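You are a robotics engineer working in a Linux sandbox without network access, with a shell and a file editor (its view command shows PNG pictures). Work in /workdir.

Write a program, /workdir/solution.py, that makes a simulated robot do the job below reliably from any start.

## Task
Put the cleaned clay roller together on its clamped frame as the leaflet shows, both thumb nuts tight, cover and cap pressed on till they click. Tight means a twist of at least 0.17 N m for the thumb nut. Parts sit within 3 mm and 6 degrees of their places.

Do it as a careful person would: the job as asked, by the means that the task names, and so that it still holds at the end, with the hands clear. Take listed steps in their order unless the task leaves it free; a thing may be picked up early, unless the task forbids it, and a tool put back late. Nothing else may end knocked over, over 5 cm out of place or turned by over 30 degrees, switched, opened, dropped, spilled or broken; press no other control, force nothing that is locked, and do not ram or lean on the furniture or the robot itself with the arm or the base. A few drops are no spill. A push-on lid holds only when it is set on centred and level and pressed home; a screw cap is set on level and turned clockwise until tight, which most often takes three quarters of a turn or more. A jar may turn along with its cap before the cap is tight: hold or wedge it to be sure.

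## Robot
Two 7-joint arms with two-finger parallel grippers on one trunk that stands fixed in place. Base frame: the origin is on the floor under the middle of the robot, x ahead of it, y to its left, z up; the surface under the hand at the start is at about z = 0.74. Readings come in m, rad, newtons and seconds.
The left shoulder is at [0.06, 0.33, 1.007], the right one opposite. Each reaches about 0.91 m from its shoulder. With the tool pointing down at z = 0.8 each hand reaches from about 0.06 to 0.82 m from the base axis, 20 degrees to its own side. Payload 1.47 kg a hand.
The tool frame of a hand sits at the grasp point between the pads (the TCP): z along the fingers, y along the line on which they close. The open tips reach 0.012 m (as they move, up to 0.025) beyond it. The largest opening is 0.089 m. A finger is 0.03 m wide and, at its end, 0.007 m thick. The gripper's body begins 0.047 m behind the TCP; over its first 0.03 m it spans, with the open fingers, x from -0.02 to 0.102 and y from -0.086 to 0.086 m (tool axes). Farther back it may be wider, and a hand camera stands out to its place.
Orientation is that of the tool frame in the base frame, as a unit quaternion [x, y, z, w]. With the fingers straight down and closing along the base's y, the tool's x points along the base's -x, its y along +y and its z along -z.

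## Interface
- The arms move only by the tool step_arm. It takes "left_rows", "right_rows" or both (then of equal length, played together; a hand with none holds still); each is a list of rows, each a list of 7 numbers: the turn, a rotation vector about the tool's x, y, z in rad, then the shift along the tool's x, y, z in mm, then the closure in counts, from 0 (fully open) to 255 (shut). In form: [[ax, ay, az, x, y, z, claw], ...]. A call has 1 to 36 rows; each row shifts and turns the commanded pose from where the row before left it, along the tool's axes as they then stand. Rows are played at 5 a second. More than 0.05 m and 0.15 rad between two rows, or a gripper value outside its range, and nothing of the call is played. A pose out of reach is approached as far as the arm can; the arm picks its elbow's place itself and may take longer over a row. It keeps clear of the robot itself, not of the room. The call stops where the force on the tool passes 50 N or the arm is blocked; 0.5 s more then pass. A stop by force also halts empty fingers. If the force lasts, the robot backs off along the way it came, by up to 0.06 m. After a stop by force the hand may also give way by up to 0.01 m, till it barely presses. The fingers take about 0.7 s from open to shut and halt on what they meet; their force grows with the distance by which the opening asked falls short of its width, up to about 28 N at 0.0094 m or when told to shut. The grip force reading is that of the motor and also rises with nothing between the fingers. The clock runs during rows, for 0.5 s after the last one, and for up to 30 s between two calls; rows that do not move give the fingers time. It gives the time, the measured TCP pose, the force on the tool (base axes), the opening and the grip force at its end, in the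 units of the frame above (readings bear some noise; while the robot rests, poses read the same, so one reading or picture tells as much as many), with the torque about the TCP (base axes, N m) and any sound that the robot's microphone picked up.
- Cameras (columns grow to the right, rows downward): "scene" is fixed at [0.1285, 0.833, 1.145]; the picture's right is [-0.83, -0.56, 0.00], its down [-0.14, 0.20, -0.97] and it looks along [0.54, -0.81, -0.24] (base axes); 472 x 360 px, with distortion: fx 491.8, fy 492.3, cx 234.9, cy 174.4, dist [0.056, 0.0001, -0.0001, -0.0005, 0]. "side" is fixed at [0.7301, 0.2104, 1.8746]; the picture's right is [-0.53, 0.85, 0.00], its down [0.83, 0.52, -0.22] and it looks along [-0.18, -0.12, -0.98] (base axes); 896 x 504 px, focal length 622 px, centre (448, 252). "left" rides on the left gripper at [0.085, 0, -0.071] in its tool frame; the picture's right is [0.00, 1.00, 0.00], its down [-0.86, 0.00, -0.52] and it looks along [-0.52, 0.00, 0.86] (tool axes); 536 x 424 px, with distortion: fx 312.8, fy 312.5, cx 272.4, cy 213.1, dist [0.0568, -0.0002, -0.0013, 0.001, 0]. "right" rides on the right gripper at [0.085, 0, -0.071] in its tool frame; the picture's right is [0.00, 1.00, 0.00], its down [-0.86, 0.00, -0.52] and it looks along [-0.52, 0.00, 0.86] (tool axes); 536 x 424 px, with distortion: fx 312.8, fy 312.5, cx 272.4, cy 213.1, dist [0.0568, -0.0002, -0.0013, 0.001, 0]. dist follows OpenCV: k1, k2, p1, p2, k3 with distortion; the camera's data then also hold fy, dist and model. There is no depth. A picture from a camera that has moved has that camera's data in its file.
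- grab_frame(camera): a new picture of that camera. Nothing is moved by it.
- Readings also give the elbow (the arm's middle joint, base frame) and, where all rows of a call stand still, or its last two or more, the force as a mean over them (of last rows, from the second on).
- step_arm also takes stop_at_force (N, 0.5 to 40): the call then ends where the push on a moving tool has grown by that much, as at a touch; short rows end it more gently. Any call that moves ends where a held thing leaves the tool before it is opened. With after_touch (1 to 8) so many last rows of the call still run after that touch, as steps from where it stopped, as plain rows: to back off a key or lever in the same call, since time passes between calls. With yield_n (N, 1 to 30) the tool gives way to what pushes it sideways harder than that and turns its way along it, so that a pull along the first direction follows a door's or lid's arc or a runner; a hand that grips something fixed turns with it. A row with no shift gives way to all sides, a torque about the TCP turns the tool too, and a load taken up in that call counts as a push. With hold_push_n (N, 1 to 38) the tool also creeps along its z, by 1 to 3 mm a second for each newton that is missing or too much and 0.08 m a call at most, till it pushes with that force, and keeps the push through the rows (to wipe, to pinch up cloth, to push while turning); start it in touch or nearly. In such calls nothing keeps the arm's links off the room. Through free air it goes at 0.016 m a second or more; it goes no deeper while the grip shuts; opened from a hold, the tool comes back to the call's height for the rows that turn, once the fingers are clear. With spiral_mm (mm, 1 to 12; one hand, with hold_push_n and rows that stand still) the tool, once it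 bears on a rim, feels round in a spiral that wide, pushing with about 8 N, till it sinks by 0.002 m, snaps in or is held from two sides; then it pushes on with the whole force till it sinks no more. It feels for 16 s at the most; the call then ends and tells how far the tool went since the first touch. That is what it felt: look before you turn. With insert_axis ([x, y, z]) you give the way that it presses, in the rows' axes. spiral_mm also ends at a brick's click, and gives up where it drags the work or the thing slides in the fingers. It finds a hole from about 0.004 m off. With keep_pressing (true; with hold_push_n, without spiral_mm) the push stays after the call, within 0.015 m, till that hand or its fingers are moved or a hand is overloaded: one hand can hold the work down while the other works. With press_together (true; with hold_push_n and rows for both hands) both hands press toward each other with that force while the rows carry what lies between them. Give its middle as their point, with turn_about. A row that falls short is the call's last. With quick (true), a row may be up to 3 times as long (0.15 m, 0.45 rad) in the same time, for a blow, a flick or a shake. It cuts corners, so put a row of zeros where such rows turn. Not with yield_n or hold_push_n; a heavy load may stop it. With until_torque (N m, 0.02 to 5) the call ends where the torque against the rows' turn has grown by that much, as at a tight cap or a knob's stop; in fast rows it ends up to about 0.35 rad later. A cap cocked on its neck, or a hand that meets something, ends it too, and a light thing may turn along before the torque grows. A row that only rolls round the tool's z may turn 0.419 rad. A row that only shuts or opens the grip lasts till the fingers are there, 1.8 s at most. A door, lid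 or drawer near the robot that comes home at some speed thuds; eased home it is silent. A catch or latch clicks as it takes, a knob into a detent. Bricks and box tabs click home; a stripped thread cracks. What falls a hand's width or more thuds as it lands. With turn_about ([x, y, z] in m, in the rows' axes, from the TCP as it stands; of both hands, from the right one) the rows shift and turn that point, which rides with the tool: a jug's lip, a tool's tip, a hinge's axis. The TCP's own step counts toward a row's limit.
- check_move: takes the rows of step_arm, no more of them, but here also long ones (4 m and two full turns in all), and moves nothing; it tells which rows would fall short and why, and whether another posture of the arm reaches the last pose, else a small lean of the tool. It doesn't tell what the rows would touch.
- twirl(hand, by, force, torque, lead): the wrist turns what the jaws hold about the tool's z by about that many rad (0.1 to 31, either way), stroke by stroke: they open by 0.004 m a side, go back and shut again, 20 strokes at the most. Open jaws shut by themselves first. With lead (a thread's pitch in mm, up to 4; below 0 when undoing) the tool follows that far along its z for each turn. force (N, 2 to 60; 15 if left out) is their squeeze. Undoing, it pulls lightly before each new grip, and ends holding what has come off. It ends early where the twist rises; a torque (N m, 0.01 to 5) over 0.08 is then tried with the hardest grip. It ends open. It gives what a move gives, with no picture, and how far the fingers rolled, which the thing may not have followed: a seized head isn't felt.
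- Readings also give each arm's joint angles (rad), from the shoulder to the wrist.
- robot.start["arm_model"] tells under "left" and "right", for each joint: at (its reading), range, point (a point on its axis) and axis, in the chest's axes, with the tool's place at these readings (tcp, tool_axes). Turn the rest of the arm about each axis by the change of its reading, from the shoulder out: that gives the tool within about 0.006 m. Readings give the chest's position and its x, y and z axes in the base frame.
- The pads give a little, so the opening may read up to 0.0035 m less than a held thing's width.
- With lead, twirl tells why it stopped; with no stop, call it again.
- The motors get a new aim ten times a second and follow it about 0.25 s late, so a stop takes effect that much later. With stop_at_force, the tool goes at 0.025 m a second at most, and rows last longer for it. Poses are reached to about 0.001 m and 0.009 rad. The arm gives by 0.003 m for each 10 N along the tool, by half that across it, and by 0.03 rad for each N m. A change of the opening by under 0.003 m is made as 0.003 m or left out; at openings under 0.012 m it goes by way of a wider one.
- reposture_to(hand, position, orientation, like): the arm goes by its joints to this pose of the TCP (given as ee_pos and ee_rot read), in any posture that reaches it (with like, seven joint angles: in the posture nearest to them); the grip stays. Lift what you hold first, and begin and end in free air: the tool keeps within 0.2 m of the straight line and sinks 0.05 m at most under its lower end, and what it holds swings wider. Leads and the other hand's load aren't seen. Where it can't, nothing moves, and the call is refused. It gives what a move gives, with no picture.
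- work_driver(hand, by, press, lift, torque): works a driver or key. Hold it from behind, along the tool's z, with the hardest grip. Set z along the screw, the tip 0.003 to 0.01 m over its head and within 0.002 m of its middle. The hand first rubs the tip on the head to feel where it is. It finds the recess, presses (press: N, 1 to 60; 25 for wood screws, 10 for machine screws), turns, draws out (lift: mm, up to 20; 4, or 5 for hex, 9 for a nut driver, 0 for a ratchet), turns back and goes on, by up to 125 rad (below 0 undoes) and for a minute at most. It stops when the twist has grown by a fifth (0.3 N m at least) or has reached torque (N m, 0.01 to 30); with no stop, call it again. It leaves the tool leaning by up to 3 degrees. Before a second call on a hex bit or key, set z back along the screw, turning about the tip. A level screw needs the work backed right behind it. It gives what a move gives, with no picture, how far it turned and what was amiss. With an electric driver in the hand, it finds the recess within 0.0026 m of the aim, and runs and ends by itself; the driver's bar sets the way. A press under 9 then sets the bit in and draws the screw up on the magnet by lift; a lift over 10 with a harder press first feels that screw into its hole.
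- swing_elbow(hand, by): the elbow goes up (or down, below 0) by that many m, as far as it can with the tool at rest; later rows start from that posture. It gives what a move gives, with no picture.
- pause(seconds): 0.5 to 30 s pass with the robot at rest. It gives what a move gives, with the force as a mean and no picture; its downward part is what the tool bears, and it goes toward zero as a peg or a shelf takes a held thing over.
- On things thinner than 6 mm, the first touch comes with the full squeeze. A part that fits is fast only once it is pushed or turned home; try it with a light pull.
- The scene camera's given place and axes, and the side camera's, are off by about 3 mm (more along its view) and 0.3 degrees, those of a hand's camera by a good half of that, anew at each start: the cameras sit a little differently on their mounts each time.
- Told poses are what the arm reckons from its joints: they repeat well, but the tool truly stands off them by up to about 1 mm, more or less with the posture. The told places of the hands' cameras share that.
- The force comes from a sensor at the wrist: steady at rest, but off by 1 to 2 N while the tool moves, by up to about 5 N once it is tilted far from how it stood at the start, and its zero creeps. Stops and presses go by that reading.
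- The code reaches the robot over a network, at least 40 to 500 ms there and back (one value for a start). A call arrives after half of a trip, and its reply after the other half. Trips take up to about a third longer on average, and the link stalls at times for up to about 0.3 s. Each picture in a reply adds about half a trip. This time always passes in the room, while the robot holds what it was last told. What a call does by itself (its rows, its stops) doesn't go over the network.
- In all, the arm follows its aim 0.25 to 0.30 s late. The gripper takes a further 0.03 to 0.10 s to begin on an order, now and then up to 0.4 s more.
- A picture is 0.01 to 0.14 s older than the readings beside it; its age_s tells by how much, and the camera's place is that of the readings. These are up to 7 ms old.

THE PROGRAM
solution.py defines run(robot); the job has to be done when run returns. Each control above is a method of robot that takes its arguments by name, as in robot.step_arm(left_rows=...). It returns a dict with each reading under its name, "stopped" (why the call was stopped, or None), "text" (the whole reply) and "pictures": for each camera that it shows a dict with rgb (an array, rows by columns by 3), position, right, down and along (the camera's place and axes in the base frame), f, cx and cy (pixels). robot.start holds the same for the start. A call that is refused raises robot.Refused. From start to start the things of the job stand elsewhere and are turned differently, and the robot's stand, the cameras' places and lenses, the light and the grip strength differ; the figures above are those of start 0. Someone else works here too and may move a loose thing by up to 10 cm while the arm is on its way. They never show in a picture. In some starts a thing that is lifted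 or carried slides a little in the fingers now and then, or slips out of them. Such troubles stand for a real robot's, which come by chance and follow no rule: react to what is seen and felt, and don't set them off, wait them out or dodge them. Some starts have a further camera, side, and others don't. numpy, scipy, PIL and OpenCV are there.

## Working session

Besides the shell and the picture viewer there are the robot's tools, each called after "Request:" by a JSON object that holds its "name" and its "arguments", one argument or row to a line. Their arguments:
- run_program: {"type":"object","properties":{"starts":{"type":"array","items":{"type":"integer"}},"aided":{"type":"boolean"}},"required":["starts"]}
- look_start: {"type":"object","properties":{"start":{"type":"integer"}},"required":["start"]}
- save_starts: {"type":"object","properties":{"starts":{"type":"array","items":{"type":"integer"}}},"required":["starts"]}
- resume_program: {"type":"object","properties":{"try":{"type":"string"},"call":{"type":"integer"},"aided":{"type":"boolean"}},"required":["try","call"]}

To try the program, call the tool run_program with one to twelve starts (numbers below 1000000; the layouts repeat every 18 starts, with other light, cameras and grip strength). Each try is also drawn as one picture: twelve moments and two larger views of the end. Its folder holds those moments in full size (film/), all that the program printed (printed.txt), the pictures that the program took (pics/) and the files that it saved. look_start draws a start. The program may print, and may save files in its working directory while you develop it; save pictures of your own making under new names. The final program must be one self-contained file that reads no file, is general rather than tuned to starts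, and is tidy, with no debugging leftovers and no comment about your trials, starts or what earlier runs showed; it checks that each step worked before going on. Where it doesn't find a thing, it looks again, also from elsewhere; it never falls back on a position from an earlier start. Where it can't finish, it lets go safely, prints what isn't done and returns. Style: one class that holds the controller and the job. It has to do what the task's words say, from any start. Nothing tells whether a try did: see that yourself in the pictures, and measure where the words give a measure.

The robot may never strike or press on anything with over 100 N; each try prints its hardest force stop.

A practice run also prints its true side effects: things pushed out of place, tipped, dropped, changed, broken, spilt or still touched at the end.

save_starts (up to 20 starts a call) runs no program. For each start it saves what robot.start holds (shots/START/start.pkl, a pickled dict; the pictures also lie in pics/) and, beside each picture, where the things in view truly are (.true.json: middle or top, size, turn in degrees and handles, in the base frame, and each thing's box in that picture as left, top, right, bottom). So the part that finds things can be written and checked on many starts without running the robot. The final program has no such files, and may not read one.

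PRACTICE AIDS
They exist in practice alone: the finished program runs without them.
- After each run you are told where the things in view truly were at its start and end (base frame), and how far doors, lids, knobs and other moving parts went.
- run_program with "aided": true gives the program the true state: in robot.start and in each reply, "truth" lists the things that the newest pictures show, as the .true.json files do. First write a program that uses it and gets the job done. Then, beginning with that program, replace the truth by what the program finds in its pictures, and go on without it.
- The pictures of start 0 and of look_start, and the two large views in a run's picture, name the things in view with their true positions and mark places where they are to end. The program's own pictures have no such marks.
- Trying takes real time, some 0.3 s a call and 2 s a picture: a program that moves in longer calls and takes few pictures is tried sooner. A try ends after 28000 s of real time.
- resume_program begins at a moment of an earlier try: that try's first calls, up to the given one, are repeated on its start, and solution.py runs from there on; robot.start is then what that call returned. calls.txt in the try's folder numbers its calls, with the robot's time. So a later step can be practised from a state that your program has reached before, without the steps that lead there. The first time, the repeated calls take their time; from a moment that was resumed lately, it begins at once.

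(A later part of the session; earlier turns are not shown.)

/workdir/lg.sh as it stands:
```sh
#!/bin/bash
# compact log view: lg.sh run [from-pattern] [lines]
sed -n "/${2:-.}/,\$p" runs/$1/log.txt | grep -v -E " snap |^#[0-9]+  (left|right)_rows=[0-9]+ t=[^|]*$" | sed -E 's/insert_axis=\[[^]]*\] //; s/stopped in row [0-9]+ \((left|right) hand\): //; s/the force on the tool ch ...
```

```bash
cd /workdir && ./lg.sh 016_start10 "===== 10" 400 | grep -v examine | head -46 | cut -c1-210
```

```text
===== 10 gear loose t 1090.9
 plan right 2.1 final w 18 tilt [15, 15] yaw [118, 0] 2s
 recheck ERR [ 0.2 1.04 -0.17] yaw -0.1 lean 0.1 true tilt 0 foot 0
#360 r8 saf=7 t=1104.5 [ 569.4 -197.3 800.1] F [-0.9, -0.6, 0.5] w 28.8
 recheck ERR [ 0.5 1.15 -0.16] yaw 0.1 lean 0.0 true tilt 0 foot 0
#363 r10 saf=7.0 t=1109.5 [ 570.2 -196.7 775.6] F [-1.1, -0.5, 0.6] w 28.8
 lower left 0.2
 fit gear 0.59 d[-0.8 0.11 -0.11] w[ 0.03 -1.81 -0.05]
 inhand ERR [0.08 0.13 0.32] yaw 0.0 lean 2.0 true tilt 1 foot 0
 fit gear 0.38 d[ 0.1 -0.25 0.43] w[-0. 0.15 -2.34]
 fit gear 0.35 d[-0.59 -0.63 -0.54] w[-0.06 -0.36 -2.28]
 inhand ERR [0.65 0.66 0.07] yaw 15.4 lean 0.2 true tilt 3 foot 189
 fit frame 0.64 d[ 0.41 -0.33 -0.02] w[0.01 0.02 0.05]
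#371 r11 saf=7.0 t=1126.0 [656.3 -6.2 938.1] F [-1.2, -0.7, 1.6] w 17.6 | TOUCH
 lower left 16.1
#372 r3 hold_push_n=12 spiral_mm=3 t=1136.4 [654.7 -8.1 930.4] F [-0.4, 0.3, 2.0] w 17.6 | the right tool went since the first touch: [-0.0014, -0.0018, -0.0076] it sank and bears again, or is held from two sid
#373 r6 saf=7.0 t=1138.1 [655. -7.8 930.4] F [-1.2, -0.3, 1.8] w 17.6 | TOUCH
 lower left 8.4
#374 r36 hold_push_n=6 t=1146.1 [655.4 -7.5 927.6] F [-1.3, 0.1, 5.5] w 17.6
#375 r5 saf=7.0 t=1147.9 [655.5 -6.9 925.6] F [-0.9, -0.5, 8.6] w 17.6
 lower left 3.6
 fit gear 0.14 d[ 0.46 -0.27 -0.35] w[-0.17 -0.12 -0.53]
 fit gear 0.17 d[-0.26 -1.05 0.49] w[ 0.05 -0.13 -0.57]
 fit gear 0.19 d[-0.09 0.27 0.24] w[-0. -0.19 1.62]
 fit gear 0.22 d[-0.14 -0.13 0.49] w[-0.19 -0.09 1.47]
 seated False [ 0.12 -0.22 16.49] [ 50.78 12.55 167.13] yaw 16.7 lean 0.2 ERR [ -0.11 1.42 -15.9 ] yaw 14.6 lean 0.2 true tilt 1 foot 183
 !! install the gear is not home
===== 10 gear loose t 1152.2
 plan left 2.0 final w 18 tilt [15, 15] yaw [2, 0] 1s
 !! recheck the gear is not where it was seen
===== 10 gear lost t 1167.5
 found gear [ 532.35 -656.54 740. ] ERR [ -2.63 -11.52 -236.1 ] yaw 29.0 lean 0.2 true tilt 14 foot 233
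 plan right 2.1 final w 18 tilt [15, 15] yaw [12, 0] 0s
 !! recheck the gear lies otherwise than planned
===== 10 gear loose t 1402.9
 plan right 3.3 stop [447.97 11.97 756.49] lean 126 w 28.4 tilt [15, 39] yaw [83, 45] 16s
 !! recheck the gear is not where it was seen
===== 10 gear lost t 1427.3
 found gear [ 540.8 -653.85 740.01] ERR [ 6.79 2.14 -18.09] yaw -33.3 lean 0.1 true tilt 0 foot 18
 plan right 2.1 final w 18 tilt [15, 15] yaw [-128, 0] 1s
 recheck ERR [ 2.36 2.49 -18.09] yaw -26.9 lean 0.1 true tilt 0 foot 18
#471 r8 saf=7 t=1478.6 [ 537.5 -653. 800.1] F [-0.5, -1.3, 0.2] w 27.2
 !! recheck the gear lies otherwise than planned
===== 10 gear loose t 1478.6
 plan right 10.6 stop [452.5 20.36 746.71] lean 29 w 28.4 tilt [63, 16] yaw [-21, 90] 58s
 recheck ERR [ -0.81 9.65 -12.71] yaw 3.6 lean 102.9 true tilt 0 foot 18
```

```bash
cd /workdir && ls && wc -l src/* && cat src/a_head* src/b_solid* src/c_parts*
```

```text
base0.py
build.py
calib1.py
calib2.pkl
calib2.py
calib3.py
colstat.py
colstat2.py
dev.py
dev_aided.py
dev_base.py
dev_log.py
dev_survey.py
dimfit.py
ed.py
fitleaf.py
fitparts.py
fitparts2.py
frames.json
frames.py
geo.py
lg.sh
mont.py
pics
plantest.py
runs
shades.pkl
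shots
shots.py
show.py
sm.sh
solution.py
src
start0
surveys.py
t_flip.py
t_flip2.py
t_hand.py
t_loc.py
t_re.py
t_slide.py
t_sp.py
t_stock.py
t_sweep.py
truth_all.py
   96 src/a_head.py
  108 src/b_solid.py
   95 src/c_parts.py
  172 src/d_hand.py
  208 src/e_see.py
  304 src/f_find.py
  182 src/m_move.py
  121 src/n_look.py
   77 src/o_plan.py
  198 src/p_handle.py
   59 src/q_job.py
 1620 total
"""Assembles the clay roller on its clamped frame, in the order of the leaflet.

The hand cameras find each part by fitting a model of its edges to their pictures.
Grasps and paths are planned against these models and the arms' reach, and every
part is set in by feel and checked before the next one is fetched.

Lengths are in mm, angles in degrees unless named otherwise, poses are 4 x 4 matrices.
"""
import contextlib
import functools
import itertools

import cv2
import numpy as np
from scipy.optimize import least_squares
from scipy.spatial.transform import Rotation

X, Y, Z = np.eye(3)


class Record:
    """A bundle of named values."""

    def __init__(self, **values):
        vars(self).update(values)


# ---------------------------------------------------------------- poses

def shift(x=0.0, y=0.0, z=0.0):
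    pose = np.eye(4)
    pose[:3, 3] = x, y, z
    return pose


def turn(axis, degrees):
    pose = np.eye(4)
    pose[:3, :3] = cv2.Rodrigues(np.radians(degrees) * np.asarray(axis, float))[0]
    return pose


def inverse(pose):
    result = np.eye(4)
    result[:3, :3] = pose[:3, :3].T
    result[:3, 3] = -pose[:3, :3].T @ pose[:3, 3]
    return result


def apply(pose, points):
    return np.asarray(points, float) @ pose[:3, :3].T + pose[:3, 3]


def unit(vectors):
    vectors = np.asarray(vectors, float)
    return vectors / np.maximum(np.linalg.norm(vectors, axis=-1, keepdims=True), 1e-12)


def nudged(pose, twist, centre):
    """The pose turned about centre by twist[3:] (degrees) and shifted by twist[:3]."""
    return shift(*(centre + twist[:3])) @ turn(twist[3:], 1) @ shift(*-centre) @ pose


def spin_between(a, b):
    """Rotation vector (rad, in the axes of a) that turns pose a into pose b."""
    return Rotation.from_matrix(a[:3, :3].T @ b[:3, :3]).as_rotvec()


def angle_between(a, b):
    return np.degrees(np.linalg.norm(spin_between(a, b)))


def distance(a, b):
    return np.linalg.norm(a[:3, 3] - b[:3, 3])


def blend(a, b, share):
    pose = a @ turn(spin_between(a, b), np.degrees(share))
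    pose[:3, 3] = a[:3, 3] + share * (b[:3, 3] - a[:3, 3])
    return pose


def heading(pose):
    return np.degrees(np.arctan2(pose[1, 0], pose[0, 0]))


def lean(pose):
    return np.degrees(np.arccos(np.clip(pose[2, 2], -1, 1)))


def wrapped(degrees, period=360):
    return (degrees + period / 2) % period - period / 2


def downward(yaw=0.0, pitch=0.0):
    """Tool axes with the fingers down, then pitched away from the camera and turned by yaw."""
    return turn(Z, yaw) @ turn(Y, 180 - pitch)


# ---------------------------------------------------------------- solid models

def ring(corners, start=0.0):
    angles = np.radians(start) + np.arange(corners) * 2 * np.pi / corners
    return np.c_[np.cos(angles), np.sin(angles)]


def oblong(length, width, radius=0.0):
    """Outline of a rectangle with rounded corners."""
    arc = ring(24)[:7 if radius else 1] * radius
    points = []
    for quarter, (sx, sy) in enumerate(((1, 1), (-1, 1), (-1, -1), (1, -1))):
        centre = sx * (length / 2 - radius), sy * (width / 2 - radius)
        points += list(arc @ turn(Z, 90 * quarter)[:2, :2].T + centre)
    return np.array(points)


def solid(outline, profile, colour=None, at=(0, 0)):
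    """An outline stacked along z by a profile of (scale, z); without a colour it is a hole."""
    outline = np.asarray(outline, float)
    dense = np.concatenate([np.linspace(a, b, 40, endpoint=False)
                            for a, b in zip(outline, np.roll(outline, -1, 0))])
    angles = np.linspace(-np.pi, np.pi, 1441)
    radii = np.interp(angles, np.arctan2(dense[:, 1], dense[:, 0]), np.hypot(*dense.T),
                      period=2 * np.pi)
    return Record(outline=outline, profile=np.array(profile, float), colour=colour,
                  at=np.array(at, float), radii=radii)


def turned(profile, colour=None, at=(0, 0)):
    return solid(ring(40), profile, colour, at)


def slab(outline, bottom, top, colour=None, at=(0, 0)):
    return solid(outline, [(1, bottom), (1, top)], colour, at)


def within(body, points):
    scale, height = body.profile.T
    result = (points[:, 2] > height[0]) & (points[:, 2] < height[-1])
    x, y = (points[result, :2] - body.at).T
    rim = body.radii[np.rint((np.arctan2(y, x) + np.pi) * 720 / np.pi).astype(int)]
    result[result] = np.hypot(x, y) < rim * np.interp(points[result, 2], height, scale)
    return result


def inside(solids, points):
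    flat = points.reshape(-1, 3)
    filled = np.zeros(len(flat), bool)
    for body in solids:
        if body.colour:
            filled |= within(body, flat)
    for body in solids:
        if not body.colour:
            filled[filled] = ~within(body, flat[filled])
    return filled.reshape(points.shape[:-1])


def edges_of(body, spacing):
    """Rows of (point, direction, normal on one side, normal on the other) along all edges."""
    rings = np.array([np.c_[body.outline * scale + body.at, np.full(len(body.outline), z)]
                      for scale, z in body.profile])
    along = np.roll(rings, -1, 1) - rings
    rise = np.diff(rings + along / 2, axis=0)
    faces = unit(np.cross(along[:-1] + along[1:], rise)) * (1 if body.colour else -1)
    caps = np.tile(Z, (1, len(body.outline), 1))
    stacked = np.concatenate([-caps, faces, caps])
    level = np.stack([rings, along, stacked[:-1], stacked[1:]], -2).reshape(-1, 4, 3)
    upright = np.stack([rings[:-1], np.diff(rings, axis=0), np.roll(faces, 1, 1), faces], -2)
    lines = np.concatenate([level, upright.reshape(-1, 4, 3)])
    lengths = np.linalg.norm(lines[:, 1], axis=1)
    counts = np.ceil(lengths / spacing).astype(int)
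    rows = np.repeat(lines, counts, axis=0)
    rows[:, 0] += rows[:, 1] * np.concatenate([(np.arange(n) + 0.5) / n for n in counts if n])[:, None]
    rows[:, 1] = unit(rows[:, 1])
    return rows


def thinned(points, spacing):
    return points[np.unique(np.floor(points / spacing), axis=0, return_index=True)[1]]


def build(solids, name, colour, symmetry, spacing=1.5, twins=(0,), stances=((0, 0),), bands=()):
    """A model: its edges, and a skin of surface points with their normals and colours. It repeats
    every symmetry degrees (0 if it is round), and looks much the same at the headings in twins."""
    edges = np.concatenate([edges_of(body, spacing) for body in solids])
    outward = unit(edges[:, 2] + edges[:, 3])
    edges = edges[~inside(solids, edges[:, 0] + 0.3 * outward)
                  & inside(solids, edges[:, 0] - 0.3 * outward)]
    low, high = edges[:, 0].min(0), edges[:, 0].max(0)
    axes = [np.linspace(a + 0.4, b - 0.4, int((b - a) / spacing) + 2) for a, b in zip(low, high)]
    grid = np.stack(np.meshgrid(*axes, indexing='ij'), -1).reshape(-1, 3)
    grid = grid[inside(solids, grid)]
    around = np.concatenate([np.eye(3), -np.eye(3)])
    bare = ~inside(solids, grid[:, None] + spacing * around)
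    skin, normals = grid[bare.any(1)], unit(bare[bare.any(1)] @ around)
    colours = np.empty(len(skin), object)
    for body in solids:
        if body.colour:
            colours[within(body, skin)] = body.colour
    sharp = np.sum(edges[:, 2] * edges[:, 3], 1) < 0.85
    cloud = thinned(np.concatenate([edges[:, 0], skin]), spacing)
    return Record(solids=solids, name=name, colour=colour, symmetry=symmetry, twins=twins, stances=stances,
                  bands=bands, edges=edges, sharp=sharp, skin=skin, normals=normals, colours=colours,
                  cloud=cloud, coarse=thinned(cloud, 6), low=low, high=high,
                  centre=(low + high) / 2, radius=np.linalg.norm(high - low) / 2)


# ---------------------------------------------------------------- the parts

TABLE = 740.0
FRONT, BACK = (51.1, -12.5), (51.1, 12.5)
RODS = (-58.2, -13.0), (-4.1, 13.0)
SQUARE = oblong(1, 1)


def cheek_outline():
    wide, narrow = oblong(152, 65.7, 7), oblong(152, 53.6, 7)
    taper = np.array([(28.6, 32.85), (15.8, 26.8)])
    return np.concatenate([wide[:7], taper, narrow[7:21], taper[::-1] * (1, -1), wide[21:]])


def teeth_outline():
    tooth = np.array([(9.7, -1.5), (14.3, -0.6), (14.3, 0.6), (9.7, 1.5)])
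    return np.concatenate([tooth @ turn(Z, 30 * k)[:2, :2].T for k in range(12)])


def hole(radius, bottom, top, at=(0, 0)):
    return turned([(radius, bottom), (radius, top)], None, at)


def band(width, bottom, top, spins=None, at=(0, 0)):
    """A stretch of a part that the pads can hold; spins lists the headings, if not all will do."""
    return Record(width=width, bottom=bottom, top=top, spins=spins, at=at)


def roller(name, length):
    return build([turned([(3.5, 0), (5, 2), (5, 15), (11, 15), (11, 114), (5, 114), (5, 125)], 'steel'),
                  solid(SQUARE, [(7, 125), (7, length - 4), (3.6, length)], 'steel')],
                 name, 'steel', 90, 2.0, stances=[LYING], bands=[band(22, 96, 114), band(22, 60, 96)])


# A stance is a tilt and the heading of the side that the part is tipped onto.
UPRIGHT, LYING, INVERTED = (0, 0), (90, 0), (180, 0)

FRAME = build([slab(oblong(240, 119.5), 0.3, 11.3, 'wood'), slab(cheek_outline(), 11.3, 29.5, 'green')]
              + [hole(8, 18, 29.5, at) for at in (FRONT, BACK)]
              + [turned([(4, 29.5), (4, 162), (2.5, 165.5)], 'steel', at) for at in RODS]
              + [slab(oblong(34, 20), 11.3, 33.5, 'black', (u, 0)) for u in (-88.5, 88.5)]
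              + [solid(ring(6, 30), [(6.1, 33.5), (6.1, 38.2)], 'steel', (u, 0)) for u in (-92, 92)],
              'frame', 'green', 360, 2.5, twins=(0, 180))
BOARD = build([slab(oblong(195, 159.4), 0.3, 20.3, 'wood')], 'parts board', 'wood', 180, 3.5)
SHEET = build([slab(oblong(422, 304), -2, 0, 'paper', (0, 152))], 'leaflet', 'paper', 360, 5.0)
BUSH = build([turned([(7.1, 0), (7.1, 9.4), (9.55, 9.4), (9.55, 17)], 'brass'), hole(5.8, 0, 17)],
             'bush', 'brass', 0, stances=[UPRIGHT, INVERTED, (75, 0), LYING],
             bands=[band(19, 9.4, 17), band(14.2, 0, 9.4)])
LONG_ROLLER, SHORT_ROLLER = roller('long roller', 167), roller('short roller', 144)
TUBE = build([turned([(7.8, 0), (7.8, 108.6)], 'black'), hole(4.5, 0, 108.6)], 'spacer tube', 'black', 0, 2.0,
             stances=[UPRIGHT, LYING], bands=[band(15.6, 87, 108.6)])
PLATE = build([slab(cheek_outline(), 0.4, 11.2, 'green')]
              + [hole(5.7, 0.4, 11.2, at) for at in (FRONT, BACK)] + [hole(4.6, 0.4, 11.2, at) for at in RODS],
              'side plate', 'green', 360, 2.0, twins=(0, 180),
              bands=[band(width, 0, 12, (0, 180), (u, 0)) for width, u in ((54, -3), (54, -40), (66, 48))])
NUT = build([turned([(7.7, 0), (7.7, 5.2), (12.1, 5.2), (12.1, 16)], 'brass'), hole(4.9, 0, 16)],
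            'thumb nut', 'brass', 0, stances=[UPRIGHT, INVERTED, LYING, (50, 0)], bands=[band(24.5, 5.2, 16)])
GEAR = build([slab(teeth_outline(), 0, 6.3, 'ivory'), turned([(9, 6.3), (9, 15.8)], 'ivory'),
              slab(7.7 * SQUARE, 0, 15.8)], 'gear', 'ivory', 90, twins=(0, 30, 60),
             stances=[UPRIGHT, INVERTED, (119, 0)], bands=[band(18, 7, 16), band(28.4, 0, 6.3)])
COVER = build([slab(oblong(37, 62, 5), 0, 20.6, 'pink'), slab(oblong(33, 58, 3), 0, 18.4),
               hole(5.8, 18.3, 20.6, (0, -12.6))], 'cover', 'pink', 360, twins=(0, 180),
              stances=[UPRIGHT, INVERTED, (90, 90), (90, 270), LYING, (90, 180)],
              bands=[band(37, 7, 21, (90, 270)), band(62, 7, 21, (0, 180))])
CRANK = build([turned([(9.55, 0), (9.55, 9)], 'steel'), slab(oblong(63, 10), 0, 4.8, 'steel', (31.5, 0)),
               turned([(7.9, 4.8), (8.9, 7.5), (8.9, 38.5), (6, 42.8)], 'brown', (54, 0)), slab(8.2 * SQUARE, 0, 9)],
              'crank', 'brown', 360, stances=[UPRIGHT, LYING, (90, 180)],
              bands=[band(19, 0, 9, (0, 180)), band(17.8, 12, 38, at=(54, 0))])
CAP = build([turned([(8.9, 0), (8.9, 13.7), (6, 16.8)], 'black'), hole(5.5, 0, 14)],
            'cap', 'black', 0, stances=[UPRIGHT, INVERTED, LYING], bands=[band(18, 2, 14)])

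# Where parts stand on the parts board, in its axes or in those turned by a half turn.
SLOTS = {LONG_ROLLER: [(64.7, 50, 6)], SHORT_ROLLER: [(-2.2, 50, 6)], TUBE: [(-69.6, 50, 21), (-69.6, -50, 21)],
         BUSH: [(64.7, -50, 10.9), (-2.2, -50, 10.9)]}


def step(model, at, height, entry, yaw=0.0, fixing=None):
    """A part's seat on the frame, how far above it the part first engages, and what makes it fast.
    That sets how far the fingers may be skew to the part's axis."""
    return Record(model=model, seat=shift(*at, height) @ turn(Z, yaw), entry=entry, fixing=fixing,
                  skew={'thread': 0, 'click': 16}.get(fixing, 90))


LEAFLET = [step(BUSH, BACK, 21.5, 9, fixing='push'), step(BUSH, FRONT, 21.5, 9, fixing='push'),
           step(LONG_ROLLER, FRONT, 23, 15), step(SHORT_ROLLER, BACK, 23, 165, yaw=15),
           step(TUBE, RODS[1], 30, 136), step(TUBE, RODS[0], 30, 136),
           step(PLATE, (0, 0), 138.5, 51),
           step(NUT, RODS[1], 151, 15, fixing='thread'), step(NUT, RODS[0], 151, 15, fixing='thread'),
           step(GEAR, FRONT, 151, 39), step(GEAR, BACK, 151, 16, yaw=15),
           step(COVER, (FRONT[0], 0), 151, 39, fixing='click'),
           step(CRANK, FRONT, 172, 18),
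           step(CAP, FRONT, 181, 9, fixing='click')]
UNSCREWED = 8.0  # how far above its seat a thumb nut meets the thread
```

```bash
cd /workdir && cat src/d_hand* src/e_see*
```

```text
# ---------------------------------------------------------------- the hand

OPEN = 88.8
SLACK = 9.0  # the fingers open this much wider than the part
HOVER = 55.0  # the hand stops this far above a grasp to look
EASY = 6.0  # the cost of a grasp that needs no second thought
CAMERA_MOUNT = shift(85.0, 0, -70.5) @ turn(Y, -31.13) @ turn(Z, 90)


def tip_reach(opening):
    """How far the fingertips stand beyond the TCP; their linkage swings on a circle."""
    return np.sqrt(55.0 ** 2 - (opening / 2 - 8.9) ** 2) - 30.0


def hand_boxes(opening):
    """Boxes (low corner, high corner) in tool axes that enclose the hand; the pads come first."""
    w, tip = opening / 2, tip_reach(opening)
    finger = [((-16, w, tip - 40), (16, w + 7, tip)),
              ((-9, w + 7, tip - 42), (9, w + 13, tip - 10)),
              ((-15, min(w + 3, 16), -50), (15, w + 20, tip - 40)),
              ((-8, w + 20, tip - 60), (8, w + 34, tip - 46)),
              ((-8, w + 20, tip - 100), (8, min(w + 53, 88), tip - 58))]
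    boxes = []
    for (x0, y0, z0), (x1, y1, z1) in finger:
        boxes += [((x0, y0, z0), (x1, y1, z1)), ((x0, -y1, z0), (x1, -y0, z1))]
    boxes += [((-25, -55, -80), (34, 55, -46)), ((-32, -55, -120), (36, 55, -80)),
              ((-38, -55, -180), (38, 55, -120)), ((-59, -18, -121), (-30, 18, -79)),
              ((36, -6, -128), (76, 6, -94)), ((73, -16, -102), (113, 16, -64))]
    return np.array(boxes, float)


def cropped(points, low, high):
    for axis in (2, 0, 1):
        points = points.compress((points[:, axis] > low[axis]) & (points[:, axis] < high[axis]), 0)
    return points


def box_gaps(boxes, points):
    """Signed distance from each box (rows) to each point (columns)."""
    x, y, z = (np.maximum(boxes[:, :1, k] - points[:, k], points[:, k] - boxes[:, 1:, k]) for k in range(3))
    outside = np.sqrt(np.maximum(x, 0) ** 2 + np.maximum(y, 0) ** 2 + np.maximum(z, 0) ** 2)
    return outside + np.minimum(np.maximum(np.maximum(x, y), z), 0)


def hand_room(tool, opening, cloud, least):
    """Gaps (8 at most) from the fingers, their links and the hand's body to the table or the cloud,
    or None if one is under the least. Links and body need more room, so theirs are scaled down."""
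    boxes, gaps = hand_boxes(opening), []
    middles, halves = apply(tool, boxes.mean(1)), np.ptp(boxes, axis=1) @ np.abs(tool[:3, :3]).T / 2
    for group, scale in ((slice(0, 4), 1.0), (slice(4, 10), 2.0), (slice(10, None), 2.5)):
        low, high = (middles - halves)[group].min(0), (middles + halves)[group].max(0)
        near = cropped(cloud, low - 8 * scale, high + 8 * scale)
        near = cropped(apply(inverse(tool), near), boxes[group, 0].min(0) - 8 * scale,
                       boxes[group, 1].max(0) + 8 * scale)
        gaps.append(box_gaps(boxes[group], near).min(initial=low[2] - TABLE) / scale)
        if gaps[-1] < least:
            return None
    return np.minimum(gaps, 8.0)


def behind_boxes(boxes, eye, points):
    """Which points a box hides from the eye."""
    rays = points - eye
    spans = (boxes[:, :, None] - eye) / np.where(np.abs(rays) < 1e-9, 1e-9, rays)
    enter, leave = spans.min(1).max(2), spans.max(1).min(2)
    return ((enter < leave) & (enter > 0) & (enter < 1)).any(0)


@functools.cache
def holds(model):
    """The ways to hold this part, each with the tool's poses (in the part's axes) at its headings."""
    found = []
    for rank, stretch in enumerate(model.bands):
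        spine = np.linspace((*stretch.at, stretch.bottom), (*stretch.at, stretch.top), 30)
        tip, length = tip_reach(stretch.width), stretch.top - stretch.bottom
        spins = np.array(stretch.spins or range(0, 360, 15))
        axes = np.array([shift(*spine.mean(0)) @ turn(Z, spin) for spin in spins])
        for pitch, aside, depth in itertools.product(range(-165, 181, 15), (0, -5, 5, -10, 10),
                                                     (0, 1.5, 3, 4.5, 6, 9, 12)):
            grasps = axes @ downward(0, pitch) @ shift(-aside, 0, depth - tip)
            x, _, z = apply(inverse(grasps[0]), spine).T
            contact = length * np.mean((np.abs(x) < 14) & (z < tip - 0.3))
            if contact > 3 and box_gaps(hand_boxes(stretch.width + 4),
                                        apply(inverse(grasps[0]), model.cloud)).min() > 1.2:
                cost = rank + (aside / 10) ** 2 + 2 * (min(length, 16) / min(contact, 16) - 1) + 0.02 * depth
                found.append(Record(width=stretch.width, spins=spins, grasps=grasps, cost=cost,
                                    skew=abs(pitch) + abs(aside) / 10))
    return found


def tilt_cost(tools):
    """A cost that rises as the fingers leave the vertical, or close along a slope."""
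    slope, tilt = np.abs(tools[:, 2, 1]), np.degrees(np.arccos(np.clip(-tools[:, 2, 2], -1, 1)))
    return np.where((tilt < 63) & (slope < 0.35), 0.25 * (tilt / 15) ** 1.5 + 20 * slope ** 2, np.inf)


def best_leg(model, choices, source, target):
    """The best hand, hold and grasp to take a part from one station to another."""
    bounds = [hold.cost + sum(tilt_cost(station.pose @ hold.grasps).min() for station in (source, target))
              for hold in choices]
    best, tried = Record(cost=np.inf), 0
    for index in np.argsort(bounds):
        hold = choices[index]
        if bounds[index] >= best.cost or tried > 14:
            break
        if hold.cost + source.costs(hold).min() >= best.cost:
            continue
        costs = hold.cost + source.costs(hold)[:, :, None] + target.costs(hold)[:, None]
        costs[:, np.subtract.outer(hold.spins, hold.spins) % (model.symmetry or 15) != 0] = np.inf
        side, first, second = np.unravel_index(np.argmin(costs), costs.shape)
        tried += costs.min() < np.inf
        if costs.min() < best.cost:
            best = Record(cost=costs.min(), hand=HANDS[side], width=hold.width, grasp=hold.grasps[first],
                          target=target.pose @ hold.grasps[second] @ inverse(hold.grasps[first]), final=target.final)
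    return best


# ---------------------------------------------------------------- the arm

HANDS = 'left', 'right'
ARM_LENGTH, WRIST_BACK, WRIST_ASIDE = 649.0, 247.0, 76.0


def wrist_of(shoulder, tool):
    """The wrist's centre, and the twist of its last joint (0 with the camera facing away)."""
    flange = tool[:3, 3] - WRIST_BACK * tool[:3, 2]
    away = unit((flange - shoulder) @ tool[:3, :3] * (1, 1, 0))
    return flange - WRIST_ASIDE * tool[:3, :3] @ away, -np.degrees(np.arctan2(away[1], away[0]))


def tool_at(shoulder, position, axis, twist):
    """The tool's pose at this position, pointing along axis, with that twist of the wrist."""
    across = unit(np.cross(axis, position - shoulder))
    pose = shift(*position)
    pose[:3, :3] = np.c_[np.cross(across, axis), across, axis]
    return pose @ turn(Z, twist)


def strain(shoulder, tool):
    """A cost that rises toward the limits of the arm's reach and of its wrist."""
    wrist, twist = wrist_of(shoulder, tool)
    slack = ARM_LENGTH - np.linalg.norm(wrist - shoulder)
    if not 6 < slack < 500 or abs(twist) > 166:
        return np.inf
    return (max(45 - slack, slack - 430, 0) / 25) ** 2 + (max(abs(twist) - 130, 0) / 25) ** 2


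def arm_room(shoulder, tool, cloud):
    """The gap between the cloud and the wrist or the forearm, taken at its lowest."""
    wrist = wrist_of(shoulder, tool)[0]
    spine = np.r_[np.linspace(tool[:3, 3] - 190 * tool[:3, 2], tool[:3, 3] - WRIST_BACK * tool[:3, 2], 2),
                  np.linspace(wrist, (wrist + shoulder) / 2, 7)]
    high = cloud[cloud[:, 2] > spine[:, 2].min() - 80]
    return np.linalg.norm(high - spine[:, None], axis=2).min(initial=spine[:, 2].min() - TABLE) - 55


def eased(path, stride=45.0):
    """Poses along path(0 to 1), one for each row, starting and ending gently."""
    fine = [path(share) for share in np.linspace(0, 1, 13)]
    effort = 12 * max(max(distance(a, b) / stride, angle_between(a, b) / 7.5) for a, b in zip(fine, fine[1:]))
    return [path(s * s * (3 - 2 * s)) for s in np.linspace(0, 1, int(1.5 * effort) + 3)[1:]]


def straight(start, goal, stride=45.0):
    return eased(lambda share: blend(start, goal, share), stride)


def rows_along(poses, claw):
    return [[*map(float, spin_between(a, b)), *map(float, apply(inverse(a), b[:3, 3])), claw]
            for a, b in zip(poses, poses[1:])]


# ---------------------------------------------------------------- pictures

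def told_camera(picture):
    pose = shift(*1000 * np.array(picture['position']))
    pose[:3, :3] = Rotation.from_matrix(np.c_[picture['right'], picture['down'], picture['along']]).as_matrix()
    return pose


def gradients(rgb, blur):
    """The picture smoothed, its colour gradients, and the brightness to measure them against."""
    smooth = cv2.GaussianBlur(np.asarray(rgb, np.float32), (0, 0), blur)
    return Record(rgb=smooth, level=cv2.GaussianBlur(smooth.mean(2), (0, 0), 2.0)[..., None] + 30,
                  slopes=[cv2.Scharr(smooth, -1, *order, scale=1 / 32) for order in ((1, 0), (0, 1))])


def make_shot(picture, tool, opening):
    """A hand camera's picture with its gradients, its lens and the state of the hand."""
    lens = np.array([[picture['f'], 0, picture['cx']],
                     [0, picture.get('fy', picture['f']), picture['cy']], [0, 0, 1.0]])
    return Record(**vars(gradients(picture['rgb'], 0.7)), tool=tool, opening=opening, lens=lens,
                  dist=np.array(picture.get('dist', [0] * 5), float))


def project(shot, points):
    local = (points - shot.pose[:3, 3]) @ shot.pose[:3, :3]
    depth = np.maximum(local[..., 2], 1.0)
    x, y = np.clip(local[..., 0] / depth, -3, 3), np.clip(local[..., 1] / depth, -3, 3)
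    k1, k2, p1, p2, k3 = shot.dist
    r = x * x + y * y
    gain = 1 + r * (k1 + r * (k2 + r * k3))
    u = x * gain + 2 * p1 * x * y + p2 * (r + 2 * x * x)
    v = y * gain + 2 * p2 * x * y + p1 * (r + 2 * y * y)
    return np.stack([u, v], -1) * shot.lens.diagonal()[:2] + shot.lens[:2, 2]


def on_level(shot, pixels, z):
    """Where the rays through these pixels meet the level plane at height z."""
    flat = cv2.undistortPoints(np.array(pixels, float).reshape(-1, 1, 2), shot.lens, shot.dist)[:, 0]
    rays = np.c_[flat, np.ones(len(flat))] @ shot.pose[:3, :3].T
    return shot.pose[:3, 3] + rays * ((z - shot.pose[2, 3]) / np.minimum(rays[:, 2:], -1e-3))


def sample(image, pixels):
    flat = pixels.reshape(-1, 2).astype(np.float32)
    rows = np.resize(flat, (len(flat) // 1024 + 1, 1024, 2))
    values = cv2.remap(image, rows, None, cv2.INTER_LINEAR, borderMode=cv2.BORDER_REPLICATE)
    return values.reshape(-1, image.shape[2])[:len(flat)].reshape(pixels.shape[:-1] + image.shape[2:])


def in_view(shot, points, margin=0.5):
    """Which points lie in the picture and are not hidden by the fingers."""
    pixels = project(shot, points)
    seen = np.all((pixels > 3) & (pixels < np.array(shot.rgb.shape[1::-1]) - 4), 1)
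    seen &= (points - shot.pose[:3, 3]) @ shot.pose[:3, 2] > 20
    to_tool = inverse(shot.tool)
    fingers = hand_boxes(shot.opening)[:-3] + np.array([[-margin], [margin]])
    seen[seen] = ~behind_boxes(fingers, apply(to_tool, shot.pose[:3, 3]), apply(to_tool, points[seen]))
    return seen


def hidden_by(model, pose, eye, points, start=0.6):
    """Which points the model, standing at this pose, hides from the eye."""
    to_model = inverse(pose)
    points = apply(to_model, points)
    rays = unit(apply(to_model, eye) - points)
    spans = (np.array([model.low, model.high])[:, None] - points) / np.where(rays == 0, 1e-9, rays)
    enter, leave = np.maximum(spans.min(0).max(1), start), spans.max(0).min(1)
    hidden = enter < leave
    steps = enter[hidden, None] + (leave - enter)[hidden, None] * np.linspace(0, 1, 36) ** 1.6
    hidden[hidden] = inside(model.solids, points[hidden, None] + rays[hidden, None] * steps[..., None]).any(1)
    return hidden


def visible(shot, points, others):
    seen = in_view(shot, points)
    for model, pose in others:
        seen[seen] = ~hidden_by(model, pose, shot.pose[:3, 3], points[seen])
    return seen


def facing_edges(model, eye):
    """Points and directions of the edges that the eye sees (model axes), and which are outlines."""
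    facing = np.einsum('nkj,nj->nk', model.edges[:, 2:], eye - model.edges[:, 0]) > 0
    outline = facing[:, 0] != facing[:, 1]
    chosen = np.flatnonzero(outline | (model.sharp & facing[:, 0]))
    lifted = model.edges[chosen, 0] + 0.15 * (model.edges[chosen, 2] + model.edges[chosen, 3])
    chosen = chosen[~hidden_by(model, np.eye(4), eye, lifted)]
    return model.edges[chosen, 0], model.edges[chosen, 1], outline[chosen]


def facing_skin(model, eye, count=200):
    """Some of the surface points that the eye sees (model axes), and their colours."""
    chosen = np.flatnonzero(np.sum(model.normals * unit(eye - model.skin), 1) > 0.4)
    chosen = np.random.default_rng(0).permutation(chosen)[:count]
    chosen = chosen[~hidden_by(model, np.eye(4), eye, model.skin[chosen] + 2.5 * model.normals[chosen])]
    return model.skin[chosen], model.colours[chosen]


def in_sight(facing, model, pose, shot, others=()):
    """Those of the model's facing edges or skin that show in the picture."""
    found = facing(model, apply(inverse(pose), shot.pose[:3, 3]))
    seen = visible(shot, apply(pose, found[0]), others)
    return [values[seen] for values in found]


def picture_normals(shot, points, directions):
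    pixels = project(shot, points)
    along = unit(project(shot, points + 0.1 * directions) - pixels)
    return pixels, np.stack([along[..., 1], -along[..., 0]], -1)


def edge_strength(shot, pixels, normals):
    """The colour gradient across an edge with these normals, less a share of that along it."""
    dx, dy = (sample(slope, pixels) for slope in shot.slopes)
    across = np.linalg.norm(dx * normals[..., :1] + dy * normals[..., 1:], axis=-1)
    along = np.linalg.norm(dy * normals[..., :1] - dx * normals[..., 1:], axis=-1)
    return np.maximum(across - 0.7 * along, 0)


def nearest_edges(shot, pixels, normals, reach):
    """For each pixel the offset, along its normal, of the likeliest edge, and its clearness (0 to 1)."""
    offsets = np.arange(-reach - 0.5, reach + 0.6, 0.5)
    strength = edge_strength(shot, pixels[:, None] + offsets[:, None] * normals[:, None], normals[:, None])
    before, here, after = strength[:, :-2], strength[:, 1:-1], strength[:, 2:]
    contrast = here / sample(shot.level, pixels)
    clearness = np.where((here >= before) & (here > after), contrast ** 2 / (contrast ** 2 + 0.04 ** 2), 0)
    best = np.argmax(clearness * np.exp(-0.8 * (offsets[1:-1] / reach) ** 2), 1)
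    pick = np.arange(len(pixels)), best
    fine = 0.25 * (after - before)[pick] / np.maximum((2 * here - before - after)[pick], 1e-6)
    return offsets[1:-1][best] + np.clip(fine, -0.25, 0.25), clearness[pick]


def fit(model, pose, shots, spread, reaches=(5, 3, 2, 1.5), axes=np.eye(3), others=(), pivot=None):
    """Aligns the model's edges with the pictures'. spread tells how far the given pose may be
    off along and about the axes. Returns the pose and the share of the edges that were seen."""
    basis = np.kron(np.eye(2), axes) * np.array(spread, float)
    centre = apply(pose, model.centre if pivot is None else pivot)
    state, support = np.zeros(6), 0.0
    for reach in reaches:
        current = nudged(pose, basis @ state, centre)
        slopes, offsets, weights, outlines = [], [], [], []
        for shot in shots:
            points, directions, outline = in_sight(facing_edges, model, current, shot, others)
            if len(points) < 8:
                continue
            points = apply(current, points)
            pixels, normals = picture_normals(shot, points, directions @ current[:3, :3].T)
            offset, clearness = nearest_edges(shot, pixels, normals, reach)
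            push = np.stack([np.sum((project(shot, points + 0.1 * axis) - pixels) * normals, 1) * 10
                             for axis in np.eye(3)], 1)
            lever = points - centre - (basis @ state)[:3]
            slopes.append(np.c_[push, np.radians(np.cross(lever, push))] @ basis)
            offsets.append(offset)
            weights.append(clearness)
            outlines.append(outline)
        if not slopes:
            return pose, 0.0
        slopes, offsets, weights, outlines = map(np.concatenate, (slopes, offsets, weights, outlines))
        step = np.zeros(6)
        for scale in (reach, reach / 2, reach / 3, reach / 4):
            trust = weights / (1 + ((offsets - slopes @ step) / scale) ** 2) ** 2 * 400 / len(weights)
            step = np.linalg.solve(slopes.T @ (slopes * trust[:, None]) + np.eye(6),
                                   slopes.T @ (trust * offsets) - state)
        state += step
        support = np.average(weights * np.exp(-((offsets - slopes @ step) / 1.1) ** 2),
                             weights=np.where(outlines, 1.0, 0.5))
    return nudged(pose, basis @ state, centre), support


def finger_outline(opening):
    """Points and directions (tool axes) along the straight outlines of both fingers."""
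    lines = [((16, 6.85, -4), (16, 6.85, -16)), ((15, 2.5, -1.15), (15, 6, -1.15)),
             ((11, 0.05, -0.95), (-11, 0.05, -0.95)), ((-14.65, 0.05, -5), (-14.65, 0.05, -34))]
    base = np.array([0, opening / 2, tip_reach(opening)])
    points = np.concatenate([np.linspace(a, b, 16) + base for a, b in lines])
    directions = np.repeat([unit(np.subtract(b, a)) for a, b in lines], 16, axis=0)
    return (np.concatenate([points, points * (1, -1, 1)]),
            np.concatenate([directions, directions * (1, -1, 1)]))


def calibrate(shots):
    """The camera's true seat on the hand, from where the fingers show in its pictures."""
    spread = np.array([1.5, 1.5, 1.5, 0.15, 0.15, 0.15])
    outlines = [finger_outline(shot.opening) for shot in shots]

    def seat(state):
        return nudged(CAMERA_MOUNT, state * spread, CAMERA_MOUNT[:3, 3])

    def misfit(state, marks):
        camera = Record(pose=seat(state), lens=shots[0].lens, dist=shots[0].dist)
        return np.concatenate([np.sum((project(camera, points) - found) * normals, 1) * weight
                               for points, found, normals, weight in marks])

    state = np.zeros(6)
    for reach in (14, 9, 5, 3, 2):
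        camera, marks = Record(pose=seat(state), lens=shots[0].lens, dist=shots[0].dist), []
        for shot, (points, directions) in zip(shots, outlines):
            pixels, normals = picture_normals(camera, points, directions)
            offsets, clearness = nearest_edges(shot, pixels, normals, reach)
            found = pixels + offsets[:, None] * normals
            sides = [sample(shot.rgb, found + side * normals).max(1) for side in (-2.5, 2.5)]
            dark_on_light = np.minimum(*sides) < 0.6 * np.maximum(*sides)
            marks.append((points, found, normals, clearness * dark_on_light))
        state = least_squares(lambda x: np.r_[misfit(x, marks), x * np.sqrt(len(shots)) * 0.5], state,
                              loss='soft_l1' if reach > 5 else 'cauchy', f_scale=reach / 3).x
    return seat(state)
```

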